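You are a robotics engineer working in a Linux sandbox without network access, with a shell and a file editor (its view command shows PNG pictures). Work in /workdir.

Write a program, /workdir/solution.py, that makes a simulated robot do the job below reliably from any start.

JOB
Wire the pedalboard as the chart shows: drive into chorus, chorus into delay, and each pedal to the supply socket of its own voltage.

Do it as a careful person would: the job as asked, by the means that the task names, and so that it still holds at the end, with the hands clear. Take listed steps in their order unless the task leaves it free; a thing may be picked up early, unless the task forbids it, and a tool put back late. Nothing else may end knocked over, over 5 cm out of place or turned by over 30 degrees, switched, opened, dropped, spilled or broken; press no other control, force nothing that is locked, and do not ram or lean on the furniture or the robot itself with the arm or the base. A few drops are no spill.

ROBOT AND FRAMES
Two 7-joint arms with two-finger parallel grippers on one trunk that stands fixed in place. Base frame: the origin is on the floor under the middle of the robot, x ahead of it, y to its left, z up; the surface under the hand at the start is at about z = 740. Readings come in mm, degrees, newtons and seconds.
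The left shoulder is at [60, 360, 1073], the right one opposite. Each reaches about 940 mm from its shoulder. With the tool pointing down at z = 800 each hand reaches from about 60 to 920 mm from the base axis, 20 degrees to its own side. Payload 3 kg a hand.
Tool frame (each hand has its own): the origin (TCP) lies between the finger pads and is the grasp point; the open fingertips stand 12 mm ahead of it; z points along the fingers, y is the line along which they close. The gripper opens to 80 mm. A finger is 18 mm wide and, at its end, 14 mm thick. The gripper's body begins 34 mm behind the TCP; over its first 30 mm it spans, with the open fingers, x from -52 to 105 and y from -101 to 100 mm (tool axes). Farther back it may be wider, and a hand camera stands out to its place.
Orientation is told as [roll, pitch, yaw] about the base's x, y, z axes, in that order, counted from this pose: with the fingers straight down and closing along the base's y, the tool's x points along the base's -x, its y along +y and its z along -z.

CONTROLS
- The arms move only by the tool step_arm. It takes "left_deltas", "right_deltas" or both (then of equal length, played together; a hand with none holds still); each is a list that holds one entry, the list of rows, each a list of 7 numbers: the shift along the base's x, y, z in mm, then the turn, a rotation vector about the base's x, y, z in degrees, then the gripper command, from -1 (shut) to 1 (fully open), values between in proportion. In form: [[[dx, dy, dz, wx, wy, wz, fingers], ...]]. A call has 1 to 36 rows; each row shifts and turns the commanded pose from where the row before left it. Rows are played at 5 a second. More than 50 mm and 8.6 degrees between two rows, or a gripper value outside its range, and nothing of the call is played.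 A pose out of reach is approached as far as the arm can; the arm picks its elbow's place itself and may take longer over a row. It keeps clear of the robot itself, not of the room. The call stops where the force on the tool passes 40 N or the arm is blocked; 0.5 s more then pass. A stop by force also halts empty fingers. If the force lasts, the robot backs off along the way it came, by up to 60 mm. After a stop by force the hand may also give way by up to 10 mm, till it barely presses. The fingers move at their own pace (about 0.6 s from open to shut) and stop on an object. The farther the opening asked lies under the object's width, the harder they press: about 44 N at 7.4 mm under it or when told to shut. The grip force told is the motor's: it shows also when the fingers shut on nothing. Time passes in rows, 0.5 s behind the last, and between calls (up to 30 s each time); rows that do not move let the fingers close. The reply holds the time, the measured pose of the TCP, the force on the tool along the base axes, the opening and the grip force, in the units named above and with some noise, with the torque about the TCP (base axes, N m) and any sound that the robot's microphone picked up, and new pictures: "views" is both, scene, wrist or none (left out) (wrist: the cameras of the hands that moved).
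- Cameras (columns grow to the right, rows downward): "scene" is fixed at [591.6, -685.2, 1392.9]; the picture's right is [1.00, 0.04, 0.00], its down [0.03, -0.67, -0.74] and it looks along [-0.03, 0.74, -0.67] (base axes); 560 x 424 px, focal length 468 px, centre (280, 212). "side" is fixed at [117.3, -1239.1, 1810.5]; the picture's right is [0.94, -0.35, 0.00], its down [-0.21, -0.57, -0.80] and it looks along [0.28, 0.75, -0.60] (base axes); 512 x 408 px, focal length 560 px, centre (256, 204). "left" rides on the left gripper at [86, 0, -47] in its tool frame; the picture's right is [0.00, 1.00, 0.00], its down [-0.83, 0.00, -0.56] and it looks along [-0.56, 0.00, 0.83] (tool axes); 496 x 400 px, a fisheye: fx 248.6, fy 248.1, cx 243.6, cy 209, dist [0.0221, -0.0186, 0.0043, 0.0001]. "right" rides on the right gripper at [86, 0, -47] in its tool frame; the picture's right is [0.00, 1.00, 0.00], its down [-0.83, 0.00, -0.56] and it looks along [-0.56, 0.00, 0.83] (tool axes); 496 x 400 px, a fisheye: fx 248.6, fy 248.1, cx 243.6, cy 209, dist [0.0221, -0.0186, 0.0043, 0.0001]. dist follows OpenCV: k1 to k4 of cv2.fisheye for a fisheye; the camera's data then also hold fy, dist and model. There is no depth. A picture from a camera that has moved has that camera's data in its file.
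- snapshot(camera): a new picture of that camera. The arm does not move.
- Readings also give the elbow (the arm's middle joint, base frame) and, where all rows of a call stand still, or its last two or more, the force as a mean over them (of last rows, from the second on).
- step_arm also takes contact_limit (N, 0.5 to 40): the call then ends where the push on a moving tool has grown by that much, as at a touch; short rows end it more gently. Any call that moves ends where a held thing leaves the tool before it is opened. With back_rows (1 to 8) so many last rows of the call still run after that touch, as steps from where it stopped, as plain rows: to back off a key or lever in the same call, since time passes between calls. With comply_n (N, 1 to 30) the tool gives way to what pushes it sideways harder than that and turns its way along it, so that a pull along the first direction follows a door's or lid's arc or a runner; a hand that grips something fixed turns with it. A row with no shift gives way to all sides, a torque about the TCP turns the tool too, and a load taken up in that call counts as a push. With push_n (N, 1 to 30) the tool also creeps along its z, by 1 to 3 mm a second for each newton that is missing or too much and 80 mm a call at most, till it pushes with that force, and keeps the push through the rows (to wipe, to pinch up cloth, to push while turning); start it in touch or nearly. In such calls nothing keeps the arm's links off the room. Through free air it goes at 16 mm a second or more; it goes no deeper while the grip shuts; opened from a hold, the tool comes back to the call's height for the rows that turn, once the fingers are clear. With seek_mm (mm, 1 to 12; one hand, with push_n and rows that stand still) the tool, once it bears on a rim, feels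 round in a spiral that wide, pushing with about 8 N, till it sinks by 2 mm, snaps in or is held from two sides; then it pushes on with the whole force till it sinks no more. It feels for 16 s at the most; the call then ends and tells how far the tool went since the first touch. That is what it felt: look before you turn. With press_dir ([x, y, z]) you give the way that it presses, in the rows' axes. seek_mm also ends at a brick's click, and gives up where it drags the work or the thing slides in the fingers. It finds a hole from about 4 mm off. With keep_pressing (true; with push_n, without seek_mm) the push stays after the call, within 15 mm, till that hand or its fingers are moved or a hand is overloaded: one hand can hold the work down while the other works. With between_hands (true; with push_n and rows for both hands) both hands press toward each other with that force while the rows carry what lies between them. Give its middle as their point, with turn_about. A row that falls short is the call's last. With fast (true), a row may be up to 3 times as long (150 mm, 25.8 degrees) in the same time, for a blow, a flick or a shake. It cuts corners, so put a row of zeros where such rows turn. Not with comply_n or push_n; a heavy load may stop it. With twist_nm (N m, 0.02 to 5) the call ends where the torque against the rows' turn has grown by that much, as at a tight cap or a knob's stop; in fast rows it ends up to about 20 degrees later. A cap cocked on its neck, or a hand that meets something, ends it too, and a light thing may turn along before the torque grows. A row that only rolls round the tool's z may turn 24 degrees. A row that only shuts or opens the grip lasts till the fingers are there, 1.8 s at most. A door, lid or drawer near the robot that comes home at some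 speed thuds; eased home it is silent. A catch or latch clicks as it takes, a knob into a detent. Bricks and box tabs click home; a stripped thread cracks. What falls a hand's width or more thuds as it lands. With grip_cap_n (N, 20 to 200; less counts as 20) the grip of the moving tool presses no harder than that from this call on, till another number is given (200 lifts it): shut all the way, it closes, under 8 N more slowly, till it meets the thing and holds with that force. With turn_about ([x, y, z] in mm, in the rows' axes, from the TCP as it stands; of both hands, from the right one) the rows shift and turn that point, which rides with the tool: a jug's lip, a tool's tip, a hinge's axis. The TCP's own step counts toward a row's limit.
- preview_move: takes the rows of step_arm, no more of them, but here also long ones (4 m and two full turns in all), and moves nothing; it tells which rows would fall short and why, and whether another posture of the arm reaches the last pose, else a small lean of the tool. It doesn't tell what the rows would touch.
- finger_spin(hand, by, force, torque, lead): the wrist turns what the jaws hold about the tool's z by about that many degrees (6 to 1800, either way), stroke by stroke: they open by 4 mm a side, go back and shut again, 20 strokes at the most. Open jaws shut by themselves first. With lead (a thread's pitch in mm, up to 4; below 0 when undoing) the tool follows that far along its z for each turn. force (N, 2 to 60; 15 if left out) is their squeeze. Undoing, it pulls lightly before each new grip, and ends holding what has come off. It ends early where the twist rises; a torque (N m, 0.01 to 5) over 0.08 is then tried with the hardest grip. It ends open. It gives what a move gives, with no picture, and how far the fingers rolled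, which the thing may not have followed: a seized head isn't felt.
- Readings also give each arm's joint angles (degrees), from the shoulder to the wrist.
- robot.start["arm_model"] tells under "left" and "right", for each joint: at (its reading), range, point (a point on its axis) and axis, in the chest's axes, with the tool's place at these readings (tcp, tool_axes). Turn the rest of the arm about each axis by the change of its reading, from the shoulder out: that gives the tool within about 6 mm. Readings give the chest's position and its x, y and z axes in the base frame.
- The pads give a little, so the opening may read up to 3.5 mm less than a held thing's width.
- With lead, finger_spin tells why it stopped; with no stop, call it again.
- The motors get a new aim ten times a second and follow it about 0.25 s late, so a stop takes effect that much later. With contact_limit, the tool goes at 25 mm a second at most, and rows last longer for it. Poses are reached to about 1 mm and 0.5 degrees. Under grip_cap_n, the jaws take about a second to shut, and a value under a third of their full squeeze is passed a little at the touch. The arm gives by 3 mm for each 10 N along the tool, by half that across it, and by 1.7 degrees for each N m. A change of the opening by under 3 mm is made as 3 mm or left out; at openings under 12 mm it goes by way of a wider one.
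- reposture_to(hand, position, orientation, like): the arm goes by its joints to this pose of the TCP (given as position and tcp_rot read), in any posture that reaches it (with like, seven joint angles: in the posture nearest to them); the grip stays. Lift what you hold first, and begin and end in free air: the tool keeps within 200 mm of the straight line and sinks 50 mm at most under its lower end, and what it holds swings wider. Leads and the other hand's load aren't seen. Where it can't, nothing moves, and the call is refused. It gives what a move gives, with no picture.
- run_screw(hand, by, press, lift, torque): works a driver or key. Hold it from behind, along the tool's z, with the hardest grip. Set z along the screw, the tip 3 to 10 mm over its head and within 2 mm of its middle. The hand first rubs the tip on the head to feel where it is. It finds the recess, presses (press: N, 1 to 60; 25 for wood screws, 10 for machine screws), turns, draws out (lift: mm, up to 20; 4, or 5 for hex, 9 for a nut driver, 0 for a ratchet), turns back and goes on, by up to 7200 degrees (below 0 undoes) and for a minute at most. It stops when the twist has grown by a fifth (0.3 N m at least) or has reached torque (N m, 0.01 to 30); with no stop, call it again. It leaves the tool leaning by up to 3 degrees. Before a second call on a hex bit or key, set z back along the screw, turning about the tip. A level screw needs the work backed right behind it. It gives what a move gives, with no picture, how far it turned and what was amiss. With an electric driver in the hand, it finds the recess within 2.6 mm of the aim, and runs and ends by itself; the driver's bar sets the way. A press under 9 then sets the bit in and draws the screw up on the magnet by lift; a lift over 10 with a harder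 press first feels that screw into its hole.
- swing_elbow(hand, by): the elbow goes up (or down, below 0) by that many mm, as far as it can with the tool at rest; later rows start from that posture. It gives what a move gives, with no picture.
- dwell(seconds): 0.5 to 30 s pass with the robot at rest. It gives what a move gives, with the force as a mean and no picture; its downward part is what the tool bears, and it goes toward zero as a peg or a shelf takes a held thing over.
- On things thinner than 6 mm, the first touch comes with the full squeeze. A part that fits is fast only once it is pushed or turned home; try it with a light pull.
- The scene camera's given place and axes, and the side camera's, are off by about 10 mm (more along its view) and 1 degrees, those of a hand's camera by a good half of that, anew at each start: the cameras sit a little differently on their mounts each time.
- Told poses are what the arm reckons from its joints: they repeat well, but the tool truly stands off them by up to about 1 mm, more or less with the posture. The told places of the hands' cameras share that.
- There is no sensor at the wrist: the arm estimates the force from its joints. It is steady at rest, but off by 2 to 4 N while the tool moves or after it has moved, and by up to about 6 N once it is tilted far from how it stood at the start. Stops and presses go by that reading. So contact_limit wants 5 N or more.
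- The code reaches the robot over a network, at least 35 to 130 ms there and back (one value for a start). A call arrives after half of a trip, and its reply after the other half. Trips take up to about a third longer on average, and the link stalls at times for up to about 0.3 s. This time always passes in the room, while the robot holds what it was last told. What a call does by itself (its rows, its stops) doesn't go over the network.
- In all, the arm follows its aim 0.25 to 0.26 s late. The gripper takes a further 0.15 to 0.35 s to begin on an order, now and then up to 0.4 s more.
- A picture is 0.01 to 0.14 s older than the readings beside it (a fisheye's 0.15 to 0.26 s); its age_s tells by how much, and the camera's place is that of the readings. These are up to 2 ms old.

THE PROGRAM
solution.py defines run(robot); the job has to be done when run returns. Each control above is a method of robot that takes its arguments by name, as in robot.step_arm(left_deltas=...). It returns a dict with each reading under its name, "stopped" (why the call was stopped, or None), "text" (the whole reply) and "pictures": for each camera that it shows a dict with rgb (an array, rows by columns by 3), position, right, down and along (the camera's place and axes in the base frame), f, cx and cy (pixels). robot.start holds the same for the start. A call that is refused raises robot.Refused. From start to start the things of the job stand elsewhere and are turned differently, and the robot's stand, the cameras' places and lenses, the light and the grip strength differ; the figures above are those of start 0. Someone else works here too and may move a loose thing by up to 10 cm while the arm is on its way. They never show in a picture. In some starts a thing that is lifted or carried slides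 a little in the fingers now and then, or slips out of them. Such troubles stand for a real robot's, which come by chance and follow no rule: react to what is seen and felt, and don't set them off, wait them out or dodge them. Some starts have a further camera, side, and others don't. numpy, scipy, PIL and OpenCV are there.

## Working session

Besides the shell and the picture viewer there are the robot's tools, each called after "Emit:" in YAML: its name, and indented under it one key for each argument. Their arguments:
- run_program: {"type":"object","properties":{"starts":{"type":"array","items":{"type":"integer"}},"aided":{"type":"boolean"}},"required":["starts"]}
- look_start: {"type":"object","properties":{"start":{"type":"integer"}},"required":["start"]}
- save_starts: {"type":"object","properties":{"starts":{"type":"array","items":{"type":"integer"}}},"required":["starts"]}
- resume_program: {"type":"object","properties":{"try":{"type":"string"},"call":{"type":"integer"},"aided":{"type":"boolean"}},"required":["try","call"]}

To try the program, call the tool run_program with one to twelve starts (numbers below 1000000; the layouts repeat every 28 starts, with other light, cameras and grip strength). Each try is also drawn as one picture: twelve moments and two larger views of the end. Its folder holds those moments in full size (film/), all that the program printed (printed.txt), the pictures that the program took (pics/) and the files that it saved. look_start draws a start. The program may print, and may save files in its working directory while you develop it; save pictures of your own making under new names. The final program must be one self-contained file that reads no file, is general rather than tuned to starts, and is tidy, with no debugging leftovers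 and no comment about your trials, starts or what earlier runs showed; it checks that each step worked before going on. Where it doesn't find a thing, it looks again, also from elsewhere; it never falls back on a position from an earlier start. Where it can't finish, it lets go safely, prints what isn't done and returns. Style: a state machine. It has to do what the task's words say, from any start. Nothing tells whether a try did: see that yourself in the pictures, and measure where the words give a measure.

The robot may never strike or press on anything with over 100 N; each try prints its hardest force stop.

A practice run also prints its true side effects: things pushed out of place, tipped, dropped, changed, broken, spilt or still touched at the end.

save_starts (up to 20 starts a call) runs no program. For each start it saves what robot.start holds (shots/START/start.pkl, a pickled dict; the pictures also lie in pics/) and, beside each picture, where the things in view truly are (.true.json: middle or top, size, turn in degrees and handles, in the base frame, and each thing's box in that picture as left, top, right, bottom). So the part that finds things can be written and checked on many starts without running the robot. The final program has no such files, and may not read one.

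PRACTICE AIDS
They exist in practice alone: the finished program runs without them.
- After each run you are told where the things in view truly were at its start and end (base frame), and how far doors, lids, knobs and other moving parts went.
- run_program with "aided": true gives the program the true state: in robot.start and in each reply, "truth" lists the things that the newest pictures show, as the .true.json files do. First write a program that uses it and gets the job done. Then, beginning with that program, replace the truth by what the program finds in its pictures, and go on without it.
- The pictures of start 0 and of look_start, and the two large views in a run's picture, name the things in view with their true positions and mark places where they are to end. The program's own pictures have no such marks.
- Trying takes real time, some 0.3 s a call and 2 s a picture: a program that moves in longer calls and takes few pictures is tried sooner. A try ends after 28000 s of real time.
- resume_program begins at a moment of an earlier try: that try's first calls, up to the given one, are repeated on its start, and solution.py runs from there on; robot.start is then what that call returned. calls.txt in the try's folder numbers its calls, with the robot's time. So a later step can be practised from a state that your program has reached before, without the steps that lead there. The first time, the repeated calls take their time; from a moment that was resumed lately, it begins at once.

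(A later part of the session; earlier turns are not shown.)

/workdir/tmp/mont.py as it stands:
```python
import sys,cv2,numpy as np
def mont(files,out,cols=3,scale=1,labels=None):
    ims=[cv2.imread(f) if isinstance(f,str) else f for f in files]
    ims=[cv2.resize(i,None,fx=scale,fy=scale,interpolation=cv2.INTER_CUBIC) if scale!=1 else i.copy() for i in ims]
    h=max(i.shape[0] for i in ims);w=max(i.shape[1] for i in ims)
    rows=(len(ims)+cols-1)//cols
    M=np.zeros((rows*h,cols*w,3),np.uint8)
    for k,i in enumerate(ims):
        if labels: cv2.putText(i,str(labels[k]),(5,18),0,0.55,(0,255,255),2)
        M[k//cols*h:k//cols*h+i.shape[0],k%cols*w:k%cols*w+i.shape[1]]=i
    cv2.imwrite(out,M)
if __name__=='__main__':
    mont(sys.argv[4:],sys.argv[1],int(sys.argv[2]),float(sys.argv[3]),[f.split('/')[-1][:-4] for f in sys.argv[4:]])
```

```bash
cd /workdir; ls runs/004_start0 runs/004_start0/pics; cut -c1-260 runs/004_start0/printed.txt | head -40; cat runs/004_start0/calls.txt | cut -c1-200 | head; cd runs/004_start0/pics; python3 /workdir/tmp/mont.py /workdir/tmp/a.png 4 1 $(ls *right.png *left.png | grep -v ^000 | head -12)
```

```text
runs/004_start0:
calls.txt
film
film.png
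log.pkl
pics
printed.txt
solution.py

runs/004_start0/pics:
000_left.json
000_left.png
000_right.json
000_right.png
000_scene.json
000_scene.png
000_side.json
000_side.png
002_right.json
002_right.png
003_right.json
003_right.png
005_right.json
005_right.png
006_right.json
006_right.png
007_right.json
007_right.png
009_right.json
009_right.png
010_right.json
010_right.png
011_right.json
011_right.png
012_right.json
012_right.png
015_right.json
015_right.png
016_right.json
016_right.png
018_right.json
018_right.png
019_right.json
019_right.png
021_right.json
021_right.png
022_right.json
022_right.png
024_right.json
024_right.png
025_left.json
025_left.png
027_scene.json
027_scene.png
 left t 2.4 want [ 480.  420. 1050.] got [480.7, 419.6, 1049.9] [0.0, 0.0, 0.0] F [0.4, 2.0, 0.5] w 79.9 0.0 stop None J [-2.5, -19.9, -5.4, 143.0, -2.2, 56.8, -6.3] real 1.7
top right t 4.5 want [ 520.    0. 1000.] got [519.4, 0.1, 999.7] [0.0, 24.7, 0.0] F [2.4, -0.1, 0.6] w 79.9 0.1 stop None J [23.3, 22.7, 12.0, 96.9, 9.5, 81.4, 32.1] real 2.7
time_s: 4.5
left_position: [481.0, 418.9, 1049.8]
left_tcp_rot: [0.0, 0.0, 0.0]
left_contact_force: [-1.1, 3.0, 0.9]
left_mean force: [-0.91, 2.27, 0.92]
left_wrist_torque: [-0.54, -0.18, 0.04]
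left_width: 79.9
left_finger_force: 0.0
left_joint angles: [-2.4, -19.9, -5.3, 143.0, -2.2, 56.8, -6.2]
left_elbow: [30.2, 366.0, 1397.9]
right_position: [519.4, 0.1, 999.7]
right_tcp_rot: [0.0, 24.7, 0.0]
right_contact_force: [2.4, -0.1, 0.6]
right_mean force: [2.23, 0.37, 0.83]
right_wrist_torque: [-0.06, 0.07, 0.09]
right_width: 79.9
right_finger_force: 0.1
right_joint angles: [23.3, 22.7, 12.0, 96.9, 9.5, 81.4, 32.1]
right_elbow: [234.0, -267.0, 1334.0]
right joints allow a turn about the tool's z of: [90.0, -280.0]
chest position: [0.3, 0.1, 1073.2]
chest axes: [[1.0, 0.0001, 0.0], [-0.0001, 1.0, 0.0], [0.0, 0.0, 1.0]]
dict_keys(['stopped', 'text', 'time_s', 'left_position', 'left_tcp_rot', 'left_contact_force', 'left_mean force', 'left_wrist_torque', 'left_width', 'left_finger_force', 'left_joint angles', 'left_elbow', 'right_position', 'right_tcp_rot', 'right_contact_force
a200 right t 7.1 want [640. 200. 850.] got [640.0, 199.9, 850.5] [0.1, 0.3, 0.0] F [1.9, -0.6, -0.7] w 79.9 0.1 stop None J [41.9, 73.8, 6.1, 32.1, -5.7, 74.4, 45.2] real 2.9
a110 right t 8.9 want [640. 110. 850.] got [639.9, 110.4, 849.9] [-0.2, 0.0, 0.1] F [0.1, -1.4, 0.8] w 79.9 0.1 stop None J [34.8, 51.0, 6.0, 74.0, -5.8, 55.5, 41.8] real 2.1
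a20 right t 10.6 want [640.  20. 850.] got [639.7, 20.2, 849.9] [0.4, -0.1, -0.3] F [1.4, -0.2, -1.3] w 79.9 0.0 stop None J [28.3, 40.7, 5.8, 92.6, -4.8, 46.6, 36.3] real 2.4
a-90 right t 12.2 want [640. -90. 850.] got [639.5, -89.8, 849.7] [-0.1, -0.1, 0.3] F [0.6, -0.5, -0.4] w 79.9 0.0 stop None J [20.5, 32.6, 4.8, 107.0, -4.1, 40.4, 27.3] real 2.3
b-90 right t 13.7 want [650. -90. 790.] got [650.8, -89.8, 790.0] [0.0, 0.2, -0.2] F [2.0, -1.0, 1.1] w 79.9 0.0 stop None J [20.6, 40.9, 4.1, 103.0, -4.4, 36.5, 27.5] real 1.9
b20 right t 15.3 want [650.  20. 790.] got [649.6, 19.6, 790.4] [-0.1, -0.1, 0.2] F [1.8, -0.2, 0.9] w 79.9 0.0 stop None J [29.0, 48.4, 4.5, 88.6, -5.1, 43.1, 35.6] real 2.5
b110 right t 17.0 want [650. 110. 790.] got [649.7, 109.7, 789.9] [-0.1, -0.1, 0.2] F [0.9, -0.3, -1.0] w 79.9 0.1 stop None J [35.4, 58.6, 4.7, 69.5, -5.3, 52.1, 40.9] real 2.3
b200 right t 18.3 want [650. 200. 790.] got [649.2, 185.2, 790.4] [-0.1, 0.0, -0.4] F [-0.2, -0.8, -0.2] w 79.9 0.0 stop None J [41.4, 79.9, 4.5, 29.6, -4.8, 70.7, 44.2] real 1.9
 right t 19.8 want [650. 100. 830.] got [649.9, 100.0, 829.5] [0.1, -0.1, 0.2] F [0.8, 0.5, -1.0] w 79.9 0.2 stop None J [35.7, 52.9, 3.2, 73.6, -3.1, 53.4, 39.2] real 1.6
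c1 right t 22.0 want [650. 100. 830.] got [650.4, 99.7, 829.5] [0.1, 0.2, 44.9] F [2.5, -0.6, 0.7] w 79.9 0.0 stop None J [30.2, 53.7, 11.0, 72.9, -10.8, 54.6, -1.8] real 3.1
c2 right t 25.5 want [650. 100. 830.] got [650.3, 100.2, 829.6] [0.1, 0.1, -44.9] F [0.1, -1.4, -0.4] w 79.9 0.0 stop None J [41.3, 53.0, -4.8, 73.4, 4.9, 53.7, 80.4] real 3.5
c3 right t 27.9 want [650. -50. 900.] got [650.5, -50.7, 900.4] [-0.1, 24.8, 0.0] F [2.9, -3.5, 1.3] w 79.9 0.1 stop None J [20.3, 46.7, 6.5, 71.7, 5.7, 84.4, 23.9] real 2.9
plug1 right t 31.6 want [ 568. -116.  790.] got [568.7, -115.6, 790.6] [0.1, 0.3, -96.1] F [1.5, -0.1, -0.4] w 79.9 0.1 stop None J [42.8, 31.6, -15.8, 122.7, 18.3, 27.6, 109.0] real 4.0
plug2 right t 35.2 want [ 568. -116.  790.] got [566.8, -115.1, 790.2] [-0.2, -0.3, 0.1] F [2.5, -0.7, 0.1] w 79.9 0.0 stop None J [23.6, 30.2, 2.0, 123.5, -3.1, 26.1, 28.0] real 3.7
plug3 right t 37.2 want [ 595. -310.  780.] got [594.4, -310.5, 779.7] [-0.1, 0.1, -0.3] F [1.4, 0.6, 0.5] w 79.9 0.0 stop None J [4.4, 29.0, 0.7, 128.4, -1.3, 22.8, 6.6] real 2.6
1 2.4 s step_arm
2 4.5 s step_arm
3 7.1 s step_arm
4 8.9 s step_arm
5 10.6 s step_arm
6 12.2 s step_arm
7 13.7 s step_arm
8 15.3 s step_arm
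9 17.0 s step_arm
10 18.3 s step_arm
```

View /workdir/tmp/a.png

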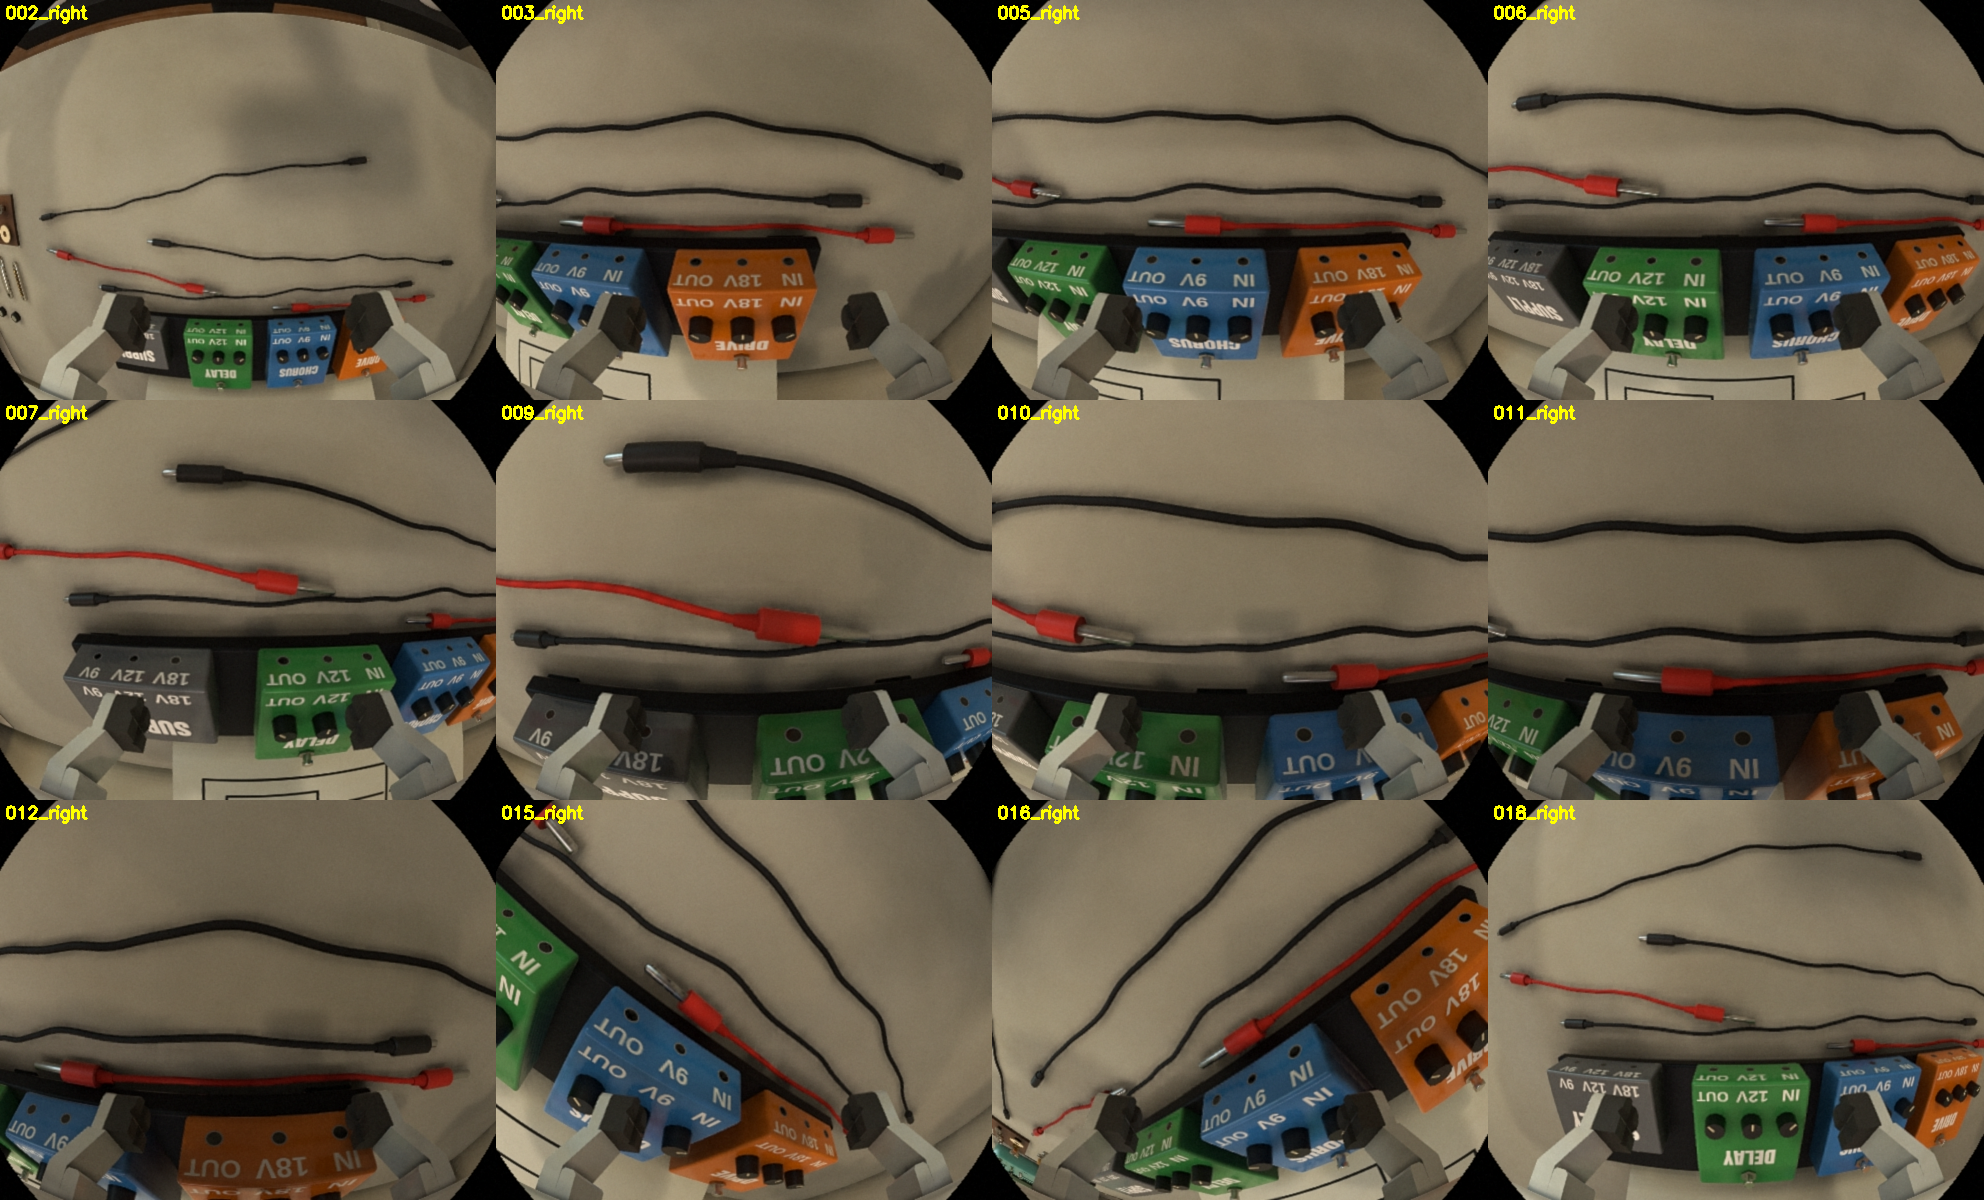

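```bash
cd /workdir/runs/004_start0/pics; python3 /workdir/tmp/mont.py /workdir/tmp/a.png 3 1.3 019_right.png 021_right.png 022_right.png 024_right.png 025_left.png 027_scene.png; cd ..; python3 -c "
import pickle
L=pickle.load(open('log.pkl','rb'))
print(L[3][1].keys()); print(L[3][1]['truth'])"
```

```text
dict_keys(['stopped', 'text', 'time_s', 'left_position', 'left_tcp_rot', 'left_contact_force', 'left_mean force', 'left_wrist_torque', 'left_width', 'left_finger_force', 'left_joint angles', 'left_elbow', 'right_position', 'right_tcp_rot', 'right_contact_force', 'right_mean force', 'right_wrist_torque', 'right_width', 'right_finger_force', 'right_joint angles', 'right_elbow', "right joints allow a turn about the tool's z of", 'chest position', 'chest axes', 'truth', 'pictures'])
[{'name': 'patch lead', 'centre': [677.0, 201.0, 743.0], 'corners': [[673.0, 106.0, 747.0], [673.0, 106.0, 747.0], [683.0, 296.0, 747.0], [683.0, 296.0, 747.0]], 'top_z': 747.0}, {'name': 'patch plug', 'centre': [685.0, 327.0, 747.0], 'size': [14.0, 14.0, 66.0], 'yaw': 177.0, 'tilt': 90, 'foot_top_z': [739.0, 755.0]}, {'name': 'patch plug', 'centre': [671.0, 75.0, 747.0], 'size': [14.0, 14.0, 66.0], 'yaw': -3.0, 'tilt': 90, 'foot_top_z': [739.0, 755.0]}, {'name': 'patch lead', 'centre': [616.0, -186.0, 743.0], 'corners': [[600.0, -280.0, 747.0], [600.0, -280.0, 747.0], [633.0, -92.0, 747.0], [633.0, -92.0, 747.0]], 'top_z': 747.0}, {'name': 'patch plug', 'centre': [638.0, -62.0, 747.0], 'size': [14.0, 14.0, 66.0], 'yaw': 170.0, 'tilt': 90, 'foot_top_z': [739.0, 755.0]}, {'name': 'patch plug', 'centre': [595.0, -310.0, 747.0], 'size': [14.0, 14.0, 66.0], 'yaw': -10.0, 'tilt': 90, 'foot_top_z': [739.0, 755.0]}, {'name': 'power lead', 'centre': [492.0, -85.0, 742.0], 'corners': [[455.0, 137.0,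 745.0], [528.0, -307.0, 745.0], [528.0, -307.0, 745.0], [455.0, 137.0, 745.0]], 'top_z': 745.0}, {'name': 'power plug', 'centre': [452.0, 157.0, 745.0], 'size': [11.0, 11.0, 46.0], 'yaw': -171.0, 'tilt': 90, 'foot_top_z': [740.0, 751.0]}, {'name': 'power plug', 'centre': [532.0, -328.0, 745.0], 'size': [11.0, 11.0, 46.0], 'yaw': -171.0, 'tilt': 90, 'foot_top_z': [740.0, 751.0]}, {'name': 'power lead', 'centre': [594.0, 129.0, 742.0], 'corners': [[570.0, -95.0, 745.0], [570.0, -95.0, 745.0], [618.0, 352.0, 745.0], [618.0, 352.0, 745.0]], 'top_z': 745.0}, {'name': 'power plug', 'centre': [621.0, 373.0, 745.0], 'size': [11.0, 11.0, 46.0], 'yaw': 174.0, 'tilt': 90, 'foot_top_z': [740.0, 751.0]}, {'name': 'power plug', 'centre': [568.0, -116.0, 745.0], 'size': [11.0, 11.0, 46.0], 'yaw': 174.0, 'tilt': 90, 'foot_top_z': [740.0, 751.0]}, {'name': 'power lead', 'centre': [650.0, 29.0, 742.0], 'corners': [[651.0, 254.0, 745.0], [649.0, -196.0, 745.0], [649.0, -196.0, 745.0], [651.0, 254.0, 745.0]], 'top_z': 745.0}, {'name': 'power plug', 'centre': [651.0, 275.0, 745.0], 'size': [11.0, 11.0, 46.0], 'yaw': 180.0, 'tilt': 90, 'foot_top_z': [740.0, 751.0]}, {'name': 'power plug', 'centre': [649.0, -217.0, 745.0], 'size': [11.0, 11.0, 46.0], 'yaw': 180.0, 'tilt': 90, 'foot_top_z': [740.0, 751.0]}, {'name': 'wiring chart', 'centre': [925.0, 32.0, 873.0], 'size': [420.0, 193.0, 265.0], 'yaw': -90.0, 'tilt': 0, 'foot_top_z': [740.0, 1005.0]}]
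```

View /workdir/tmp/a.png

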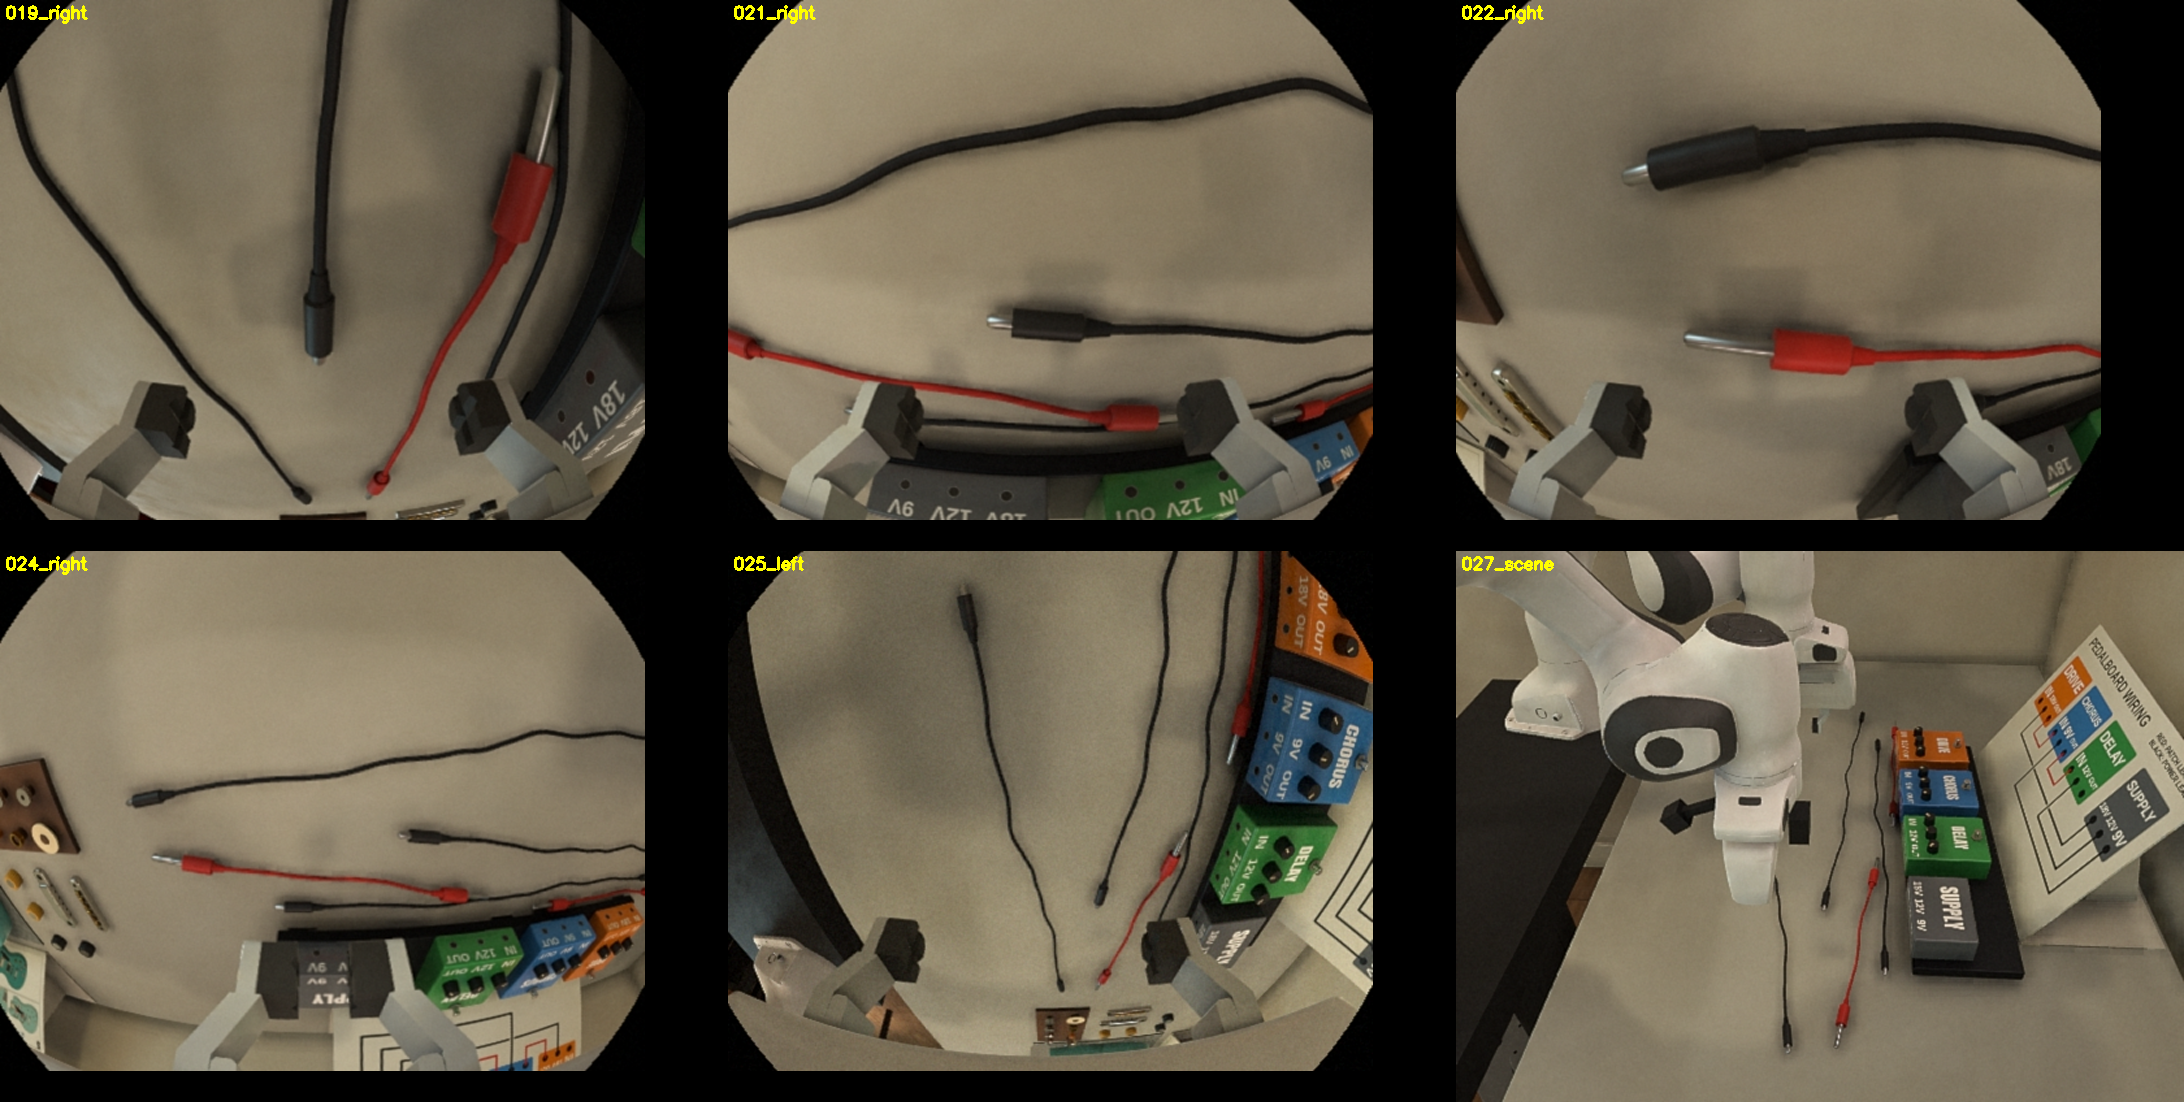

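```bash
cd /workdir; cat > dev/geo0.py <<'E'
import pickle,numpy as np,cv2,sys
from scipy.spatial.transform import Rotation as Rot
from scipy.optimize import least_squares
sys.path.insert(0,'/workdir/dev'); sys.path.insert(0,'/workdir/tmp')
from lib0 import ori
from mont import mont
def campose(pic,m=np.zeros(6)):
    R=np.stack([pic['right'],pic['down'],pic['along']],1)
    u,_,vt=np.linalg.svd(R);R=u@vt
    return np.array(pic['position'])+R@m[:3], R@Rot.from_rotvec(m[3:6],degrees=True).as_matrix()
def proj(pic,P,m=np.zeros(6)):
    c,R=campose(pic,m); q=(np.asarray(P,float)-c)@R
    r=np.hypot(q[...,0],q[...,1])+1e-9; th=np.arctan2(r,q[...,2]); k=pic['dist']; t2=th*th
    td=th*(1+t2*(k[0]+t2*(k[1]+t2*(k[2]+t2*k[3]))))
    return np.stack([pic['f']*td*q[...,0]/r+pic['cx'],pic['fy']*td*q[...,1]/r+pic['cy']],-1)
def ray(pic,uv,m=np.zeros(6)):
    c,R=campose(pic,m); uv=np.asarray(uv,float)
    a=(uv[...,0]-pic['cx'])/pic['f'];b=(uv[...,1]-pic['cy'])/pic['fy'];td=np.hypot(a,b)+1e-12;th=td.copy();k=pic['dist']
    for _ in range(8):
        t2=th*th; th=td/(1+t2*(k[0]+t2*(k[1]+t2*(k[2]+t2*k[3]))))
    d=np.stack([np.sin(th)*a/td,np.sin(th)*b/td,np.cos(th)],-1)
    return c,d@R.T
def warp(pic,o,u,v,nu,nv,m=np.zeros(6)):
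    P=np.array(o)+np.arange(nu)[None,:,None]*np.array(u)+np.arange(nv)[:,None,None]*np.array(v)
    uv=proj(pic,P,m).astype(np.float32)
    return cv2.remap(pic['rgb'],uv[...,0],uv[...,1],cv2.INTER_CUBIC)
E
cat > tmp/t1.py <<'E'
import sys; sys.path.insert(0,'dev')
from geo0 import *
L=pickle.load(open('runs/004_start0/log.pkl','rb'))
V=[(t,r['pictures']['right'],r) for t,r in L if 'right' in r.get('pictures',{})]
def blobs(pic):
    g=pic['rgb'].max(2).astype(np.float32)
    bh=cv2.morphologyEx(g,cv2.MORPH_CLOSE,cv2.getStructuringElement(cv2.MORPH_ELLIPSE,(19,19)))
    m=((g<0.68*bh)).astype(np.uint8)
    n,lab,st,ce=cv2.connectedComponentsWithStats(m)
    out=[]
    for i in range(1,n):
        x,y,w,h,a=st[i]
        if 6<a<220 and a>0.5*w*h and max(w,h)<2.5*min(w,h): out.append(ce[i])
    return np.array(out)
B=[blobs(p) for t,p,r in V]
# initial: triangulate two views
d={t:i for i,(t,p,r) in enumerate(V)}
def tri(obs):
    A=np.zeros((3,3));b=np.zeros(3)
    for i,uv in obs:
        c,dd=ray(V[i][1],uv);M=np.eye(3)-np.outer(dd,dd);A+=M;b+=M@c
    return np.linalg.solve(A,b)
p1=tri([(d['a110'],(248,260)),(d['b110'],(246,337)),(d['a20'],(377,260))]);p2=tri([(d['a20'],(123,260)),(d['a-90'],(282,260)),(d['b-90'],(297,335))])
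print(p1,p2)
for t in ['a200','a110','a20','a-90']:
    b=B[d[t]]; b=b[(b[:,1]>240)&(b[:,1]<275)]
    c,dd=ray(V[d[t]][1],b); P=c+dd*((p1[0]-c[0])/dd[:,0])[:,None]; print(t,np.round(P[np.argsort(-P[:,1])][:,1:],1).tolist())
pickle.dump((V,B),open('tmp/vb.pkl','wb'))
E
python3 tmp/t1.py
```

```text
[670.34148599 113.01750258 787.50949423] [673.36386849 -64.30900469 784.41096286]
a200 [[231.8, 787.5], [201.9, 787.6], [172.0, 787.7], [117.7, 788.2], [117.4, 801.2], [87.7, 787.9], [66.4, 803.6], [57.6, 788.5], [3.2, 788.3], [-26.9, 788.7]]
a110 [[229.7, 786.2], [199.5, 786.3], [169.6, 786.4], [115.2, 786.8], [85.0, 787.3], [54.9, 787.4], [0.5, 787.7], [0.4, 800.9], [-29.5, 787.9], [-31.4, 801.5], [-50.7, 803.8], [-59.5, 787.7]]
a20 [[227.1, 785.2], [196.9, 785.5], [166.8, 785.7], [112.3, 786.3], [82.2, 786.3], [52.1, 786.5], [-2.4, 787.0], [-32.4, 787.2], [-62.5, 787.4], [-67.8, 802.3], [-132.5, 787.5], [-134.7, 802.3], [-162.3, 787.9], [-164.3, 801.7]]
a-90 [[115.0, 783.6], [83.8, 784.2], [60.2, 800.5], [52.7, 784.8], [-3.0, 785.5], [-4.0, 798.7], [-23.1, 800.8], [-33.5, 786.0], [-63.9, 786.3], [-134.1, 787.3], [-164.0, 787.6], [-193.8, 788.2]]
```

```bash
cd /workdir; cat > tmp/t2.py <<'E'
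import sys; sys.path.insert(0,'dev')
from geo0 import *
V,B=pickle.load(open('tmp/vb.pkl','rb'))
d={t:i for i,(t,p,r) in enumerate(V)}
ys=[230,200,170,115,85,55,0,-30,-60,-132,-162,-192]
P=np.array([[671,y,787.] for y in ys]);m=np.zeros(6)
use=[d[t] for t in ['a200','a110','a20','a-90']]
for it in range(6):
    obs=[]
    for i in use:
        uv=proj(V[i][1],P,m)
        for k in range(12):
            e=np.linalg.norm(B[i]-uv[k],axis=1);j=e.argmin()
            if e[j]<(7 if it<4 else 3): obs.append((i,k,B[i][j]))
    def res(x):
        Q=x[6:].reshape(12,3)
        return np.concatenate([proj(V[i][1],Q[k],x[:6])-uv for i,k,uv in obs]+[x[:3]/6*.3,x[3:6]/.6*.3,(Q-P).ravel()*0.005])
    s=least_squares(res,np.r_[m,P.ravel()],loss='soft_l1',f_scale=.5);m=s.x[:6];P=s.x[6:].reshape(12,3)
    print(len(obs),np.round(m,2),np.sqrt(np.mean(s.fun[:2*len(obs)]**2)), np.round(P[4],1))
    if it==0: use+= [d[t] for t in ['b-90','b20','b110','b200']]
    if it==1: use+= [d[t] for t in ['c1','c2','c3','top']]
    if it==2: use+= [d[t] for t in ['plug1','plug2','closed']]
print(np.round(P,1)); print(np.round(np.linalg.norm(np.diff(P,axis=0),axis=1),2))
for i in use:
    e=[proj(V[i][1],P[k],m)-uv for ii,k,uv in obs if ii==i]
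    print(V[i][0],len(e),np.round(np.mean(e,0),2) if e else '')
pickle.dump((m,P),open('tmp/mp.pkl','wb'))
ims=[]
for t in ['a200','a110','a20','a-90','plug2']:
    ims.append(warp(V[d[t]][1],[P[4,0],290,820],[0,-1/3,0],[0,0,-1/3],1650,250,m)[...,::-1])
mont(ims,'tmp/a.png',1)
E
python3 tmp/t2.py
```

```text
37 [ -2.99 -24.96   4.65   0.46  -0.19   0.5 ] 0.29517027125322565 [654.   80.3 765.4]
61 [ -3.26 -32.42   0.62  -0.98   0.04   0.42] 0.6672159528478386 [649.3  80.7 766.8]
72 [-1.1  -6.79 11.04 -0.64  0.26  0.33] 0.7636528251543975 [675.8  83.6 771.9]
104 [-1.84 -0.67  9.64 -0.59  0.4   0.21] 0.7294829562159835 [680.   83.4 776.5]
102 [-1.91 -0.53  9.45 -0.59  0.41  0.2 ] 0.5118036606877561 [680.1  83.3 776.7]
102 [-1.91 -0.53  9.45 -0.59  0.41  0.2 ] 0.5118048388069604 [680.1  83.3 776.7]
[[ 679.9  232.   777.2]
 [ 680.1  201.1  777.1]
 [ 680.1  170.3  777.1]
 [ 680.1  114.3  776.9]
 [ 680.1   83.3  776.7]
 [ 680.3   52.3  776.6]
 [ 679.8   -3.6  776.7]
 [ 680.   -34.7  776.5]
 [ 679.8  -65.7  776.7]
 [ 680.  -137.6  776.6]
 [ 680.3 -168.6  776.5]
 [ 680.9 -199.9  776.2]]
[30.83 30.81 56.05 30.95 31.04 55.91 31.08 30.97 71.9  31.01 31.31]
a200 8 [ 0.05 -0.13]
a110 9 [-0.16  0.26]
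a20 11 [0.1  0.34]
a-90 6 [-2.06  0.18]
b-90 5 [-0.29  0.32]
b20 6 [ 0.57 -0.37]
b110 6 [0.14 0.07]
b200 5 [-0.06 -0.23]
c1 8 [-0.15 -0.13]
c2 7 [-0.36  0.05]
c3 7 [0.94 0.17]
top 6 [ 0.17 -0.18]
plug1 2 [-0.11 -0.22]
plug2 8 [ 0.22 -0.14]
closed 8 [ 0.03 -0.1 ]
```

View /workdir/tmp/a.png

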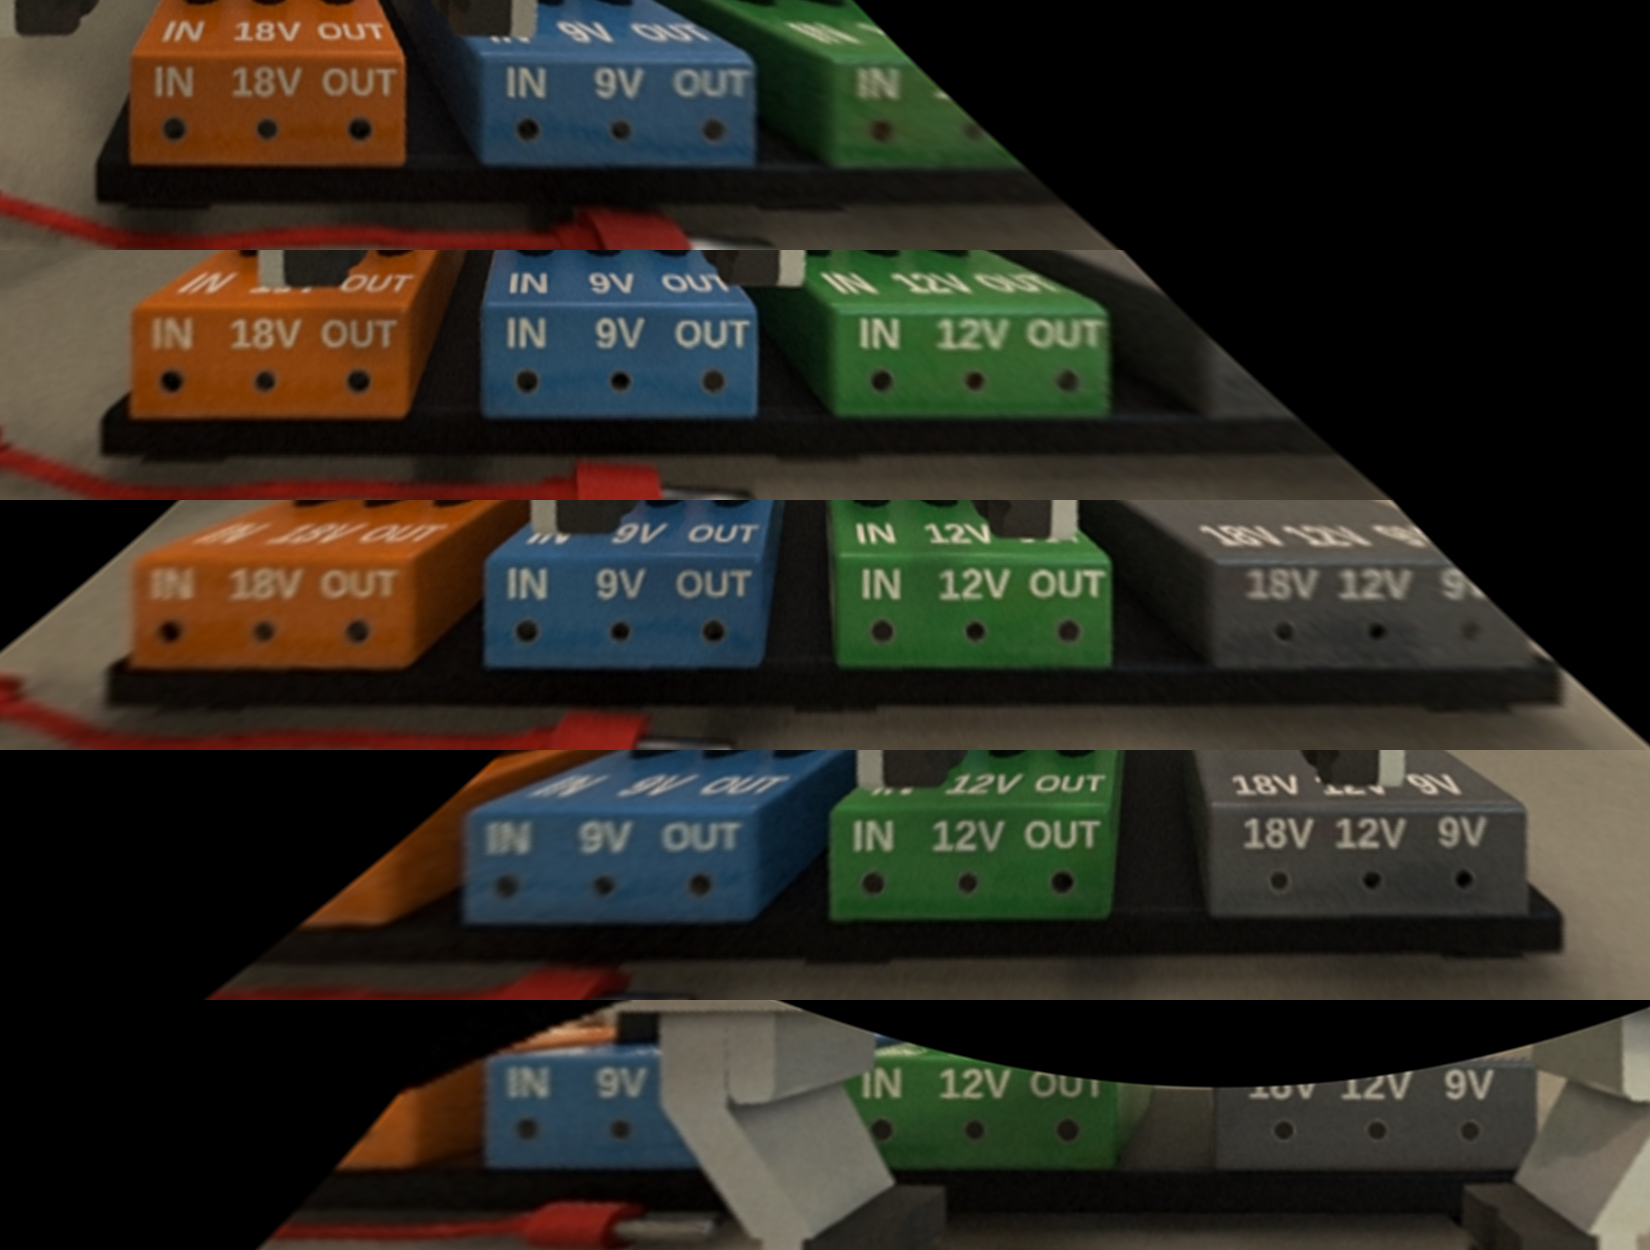

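```bash
cd /workdir; cat > tmp/t3.py <<'E'
import sys; sys.path.insert(0,'dev')
from geo0 import *
V,B=pickle.load(open('tmp/vb.pkl','rb'));m,P=pickle.load(open('tmp/mp.pkl','rb'))
d={t:i for i,(t,p,r) in enumerate(V)}
def grid(im,s,step=10):
    im=np.ascontiguousarray(im[...,::-1]); im=cv2.convertScaleAbs(im,alpha=1.4)
    for k in range(0,im.shape[1],step*s): cv2.line(im,(k,0),(k,8),(0,255,255)); im[::4,k]=(0,255,255)
    for k in range(0,im.shape[0],step*s): im[k,::4]=(0,255,255)
    return im
ims=[]
def pv(t,c,ang,z):
    u=np.array([np.cos(np.radians(ang)),np.sin(np.radians(ang)),0]);v=np.array([u[1],-u[0],0]);s=8
    return grid(warp(V[d[t]][1],np.array([*c,z])-50*u-20*v,u/s,v/s,100*s,40*s,m),s)
ims=[pv('plug2',(568,-116),-96,745.5),pv('plug3',(595,-310),-100,747),pv('b-90',(568,-116),-96,745.5),pv('plug1',(638,-62),80,747),pv('plug1',(568,-116),-96,745.5),pv('b110',(671,75),-93,747)]
mont(ims,'tmp/a.png',2)
# knobs: side view from c1/c2, top view
ims=[grid(warp(V[d[t]][1],[660,-80,z],[0,1/4,0],[1/4,0,0],800,480,m),4) for t,z in(('top',803),('top',818),('c3',803),('c3',818))]
mont(ims,'tmp/b.png',2)
E
python3 tmp/t3.py
```

```text
(no output)
```

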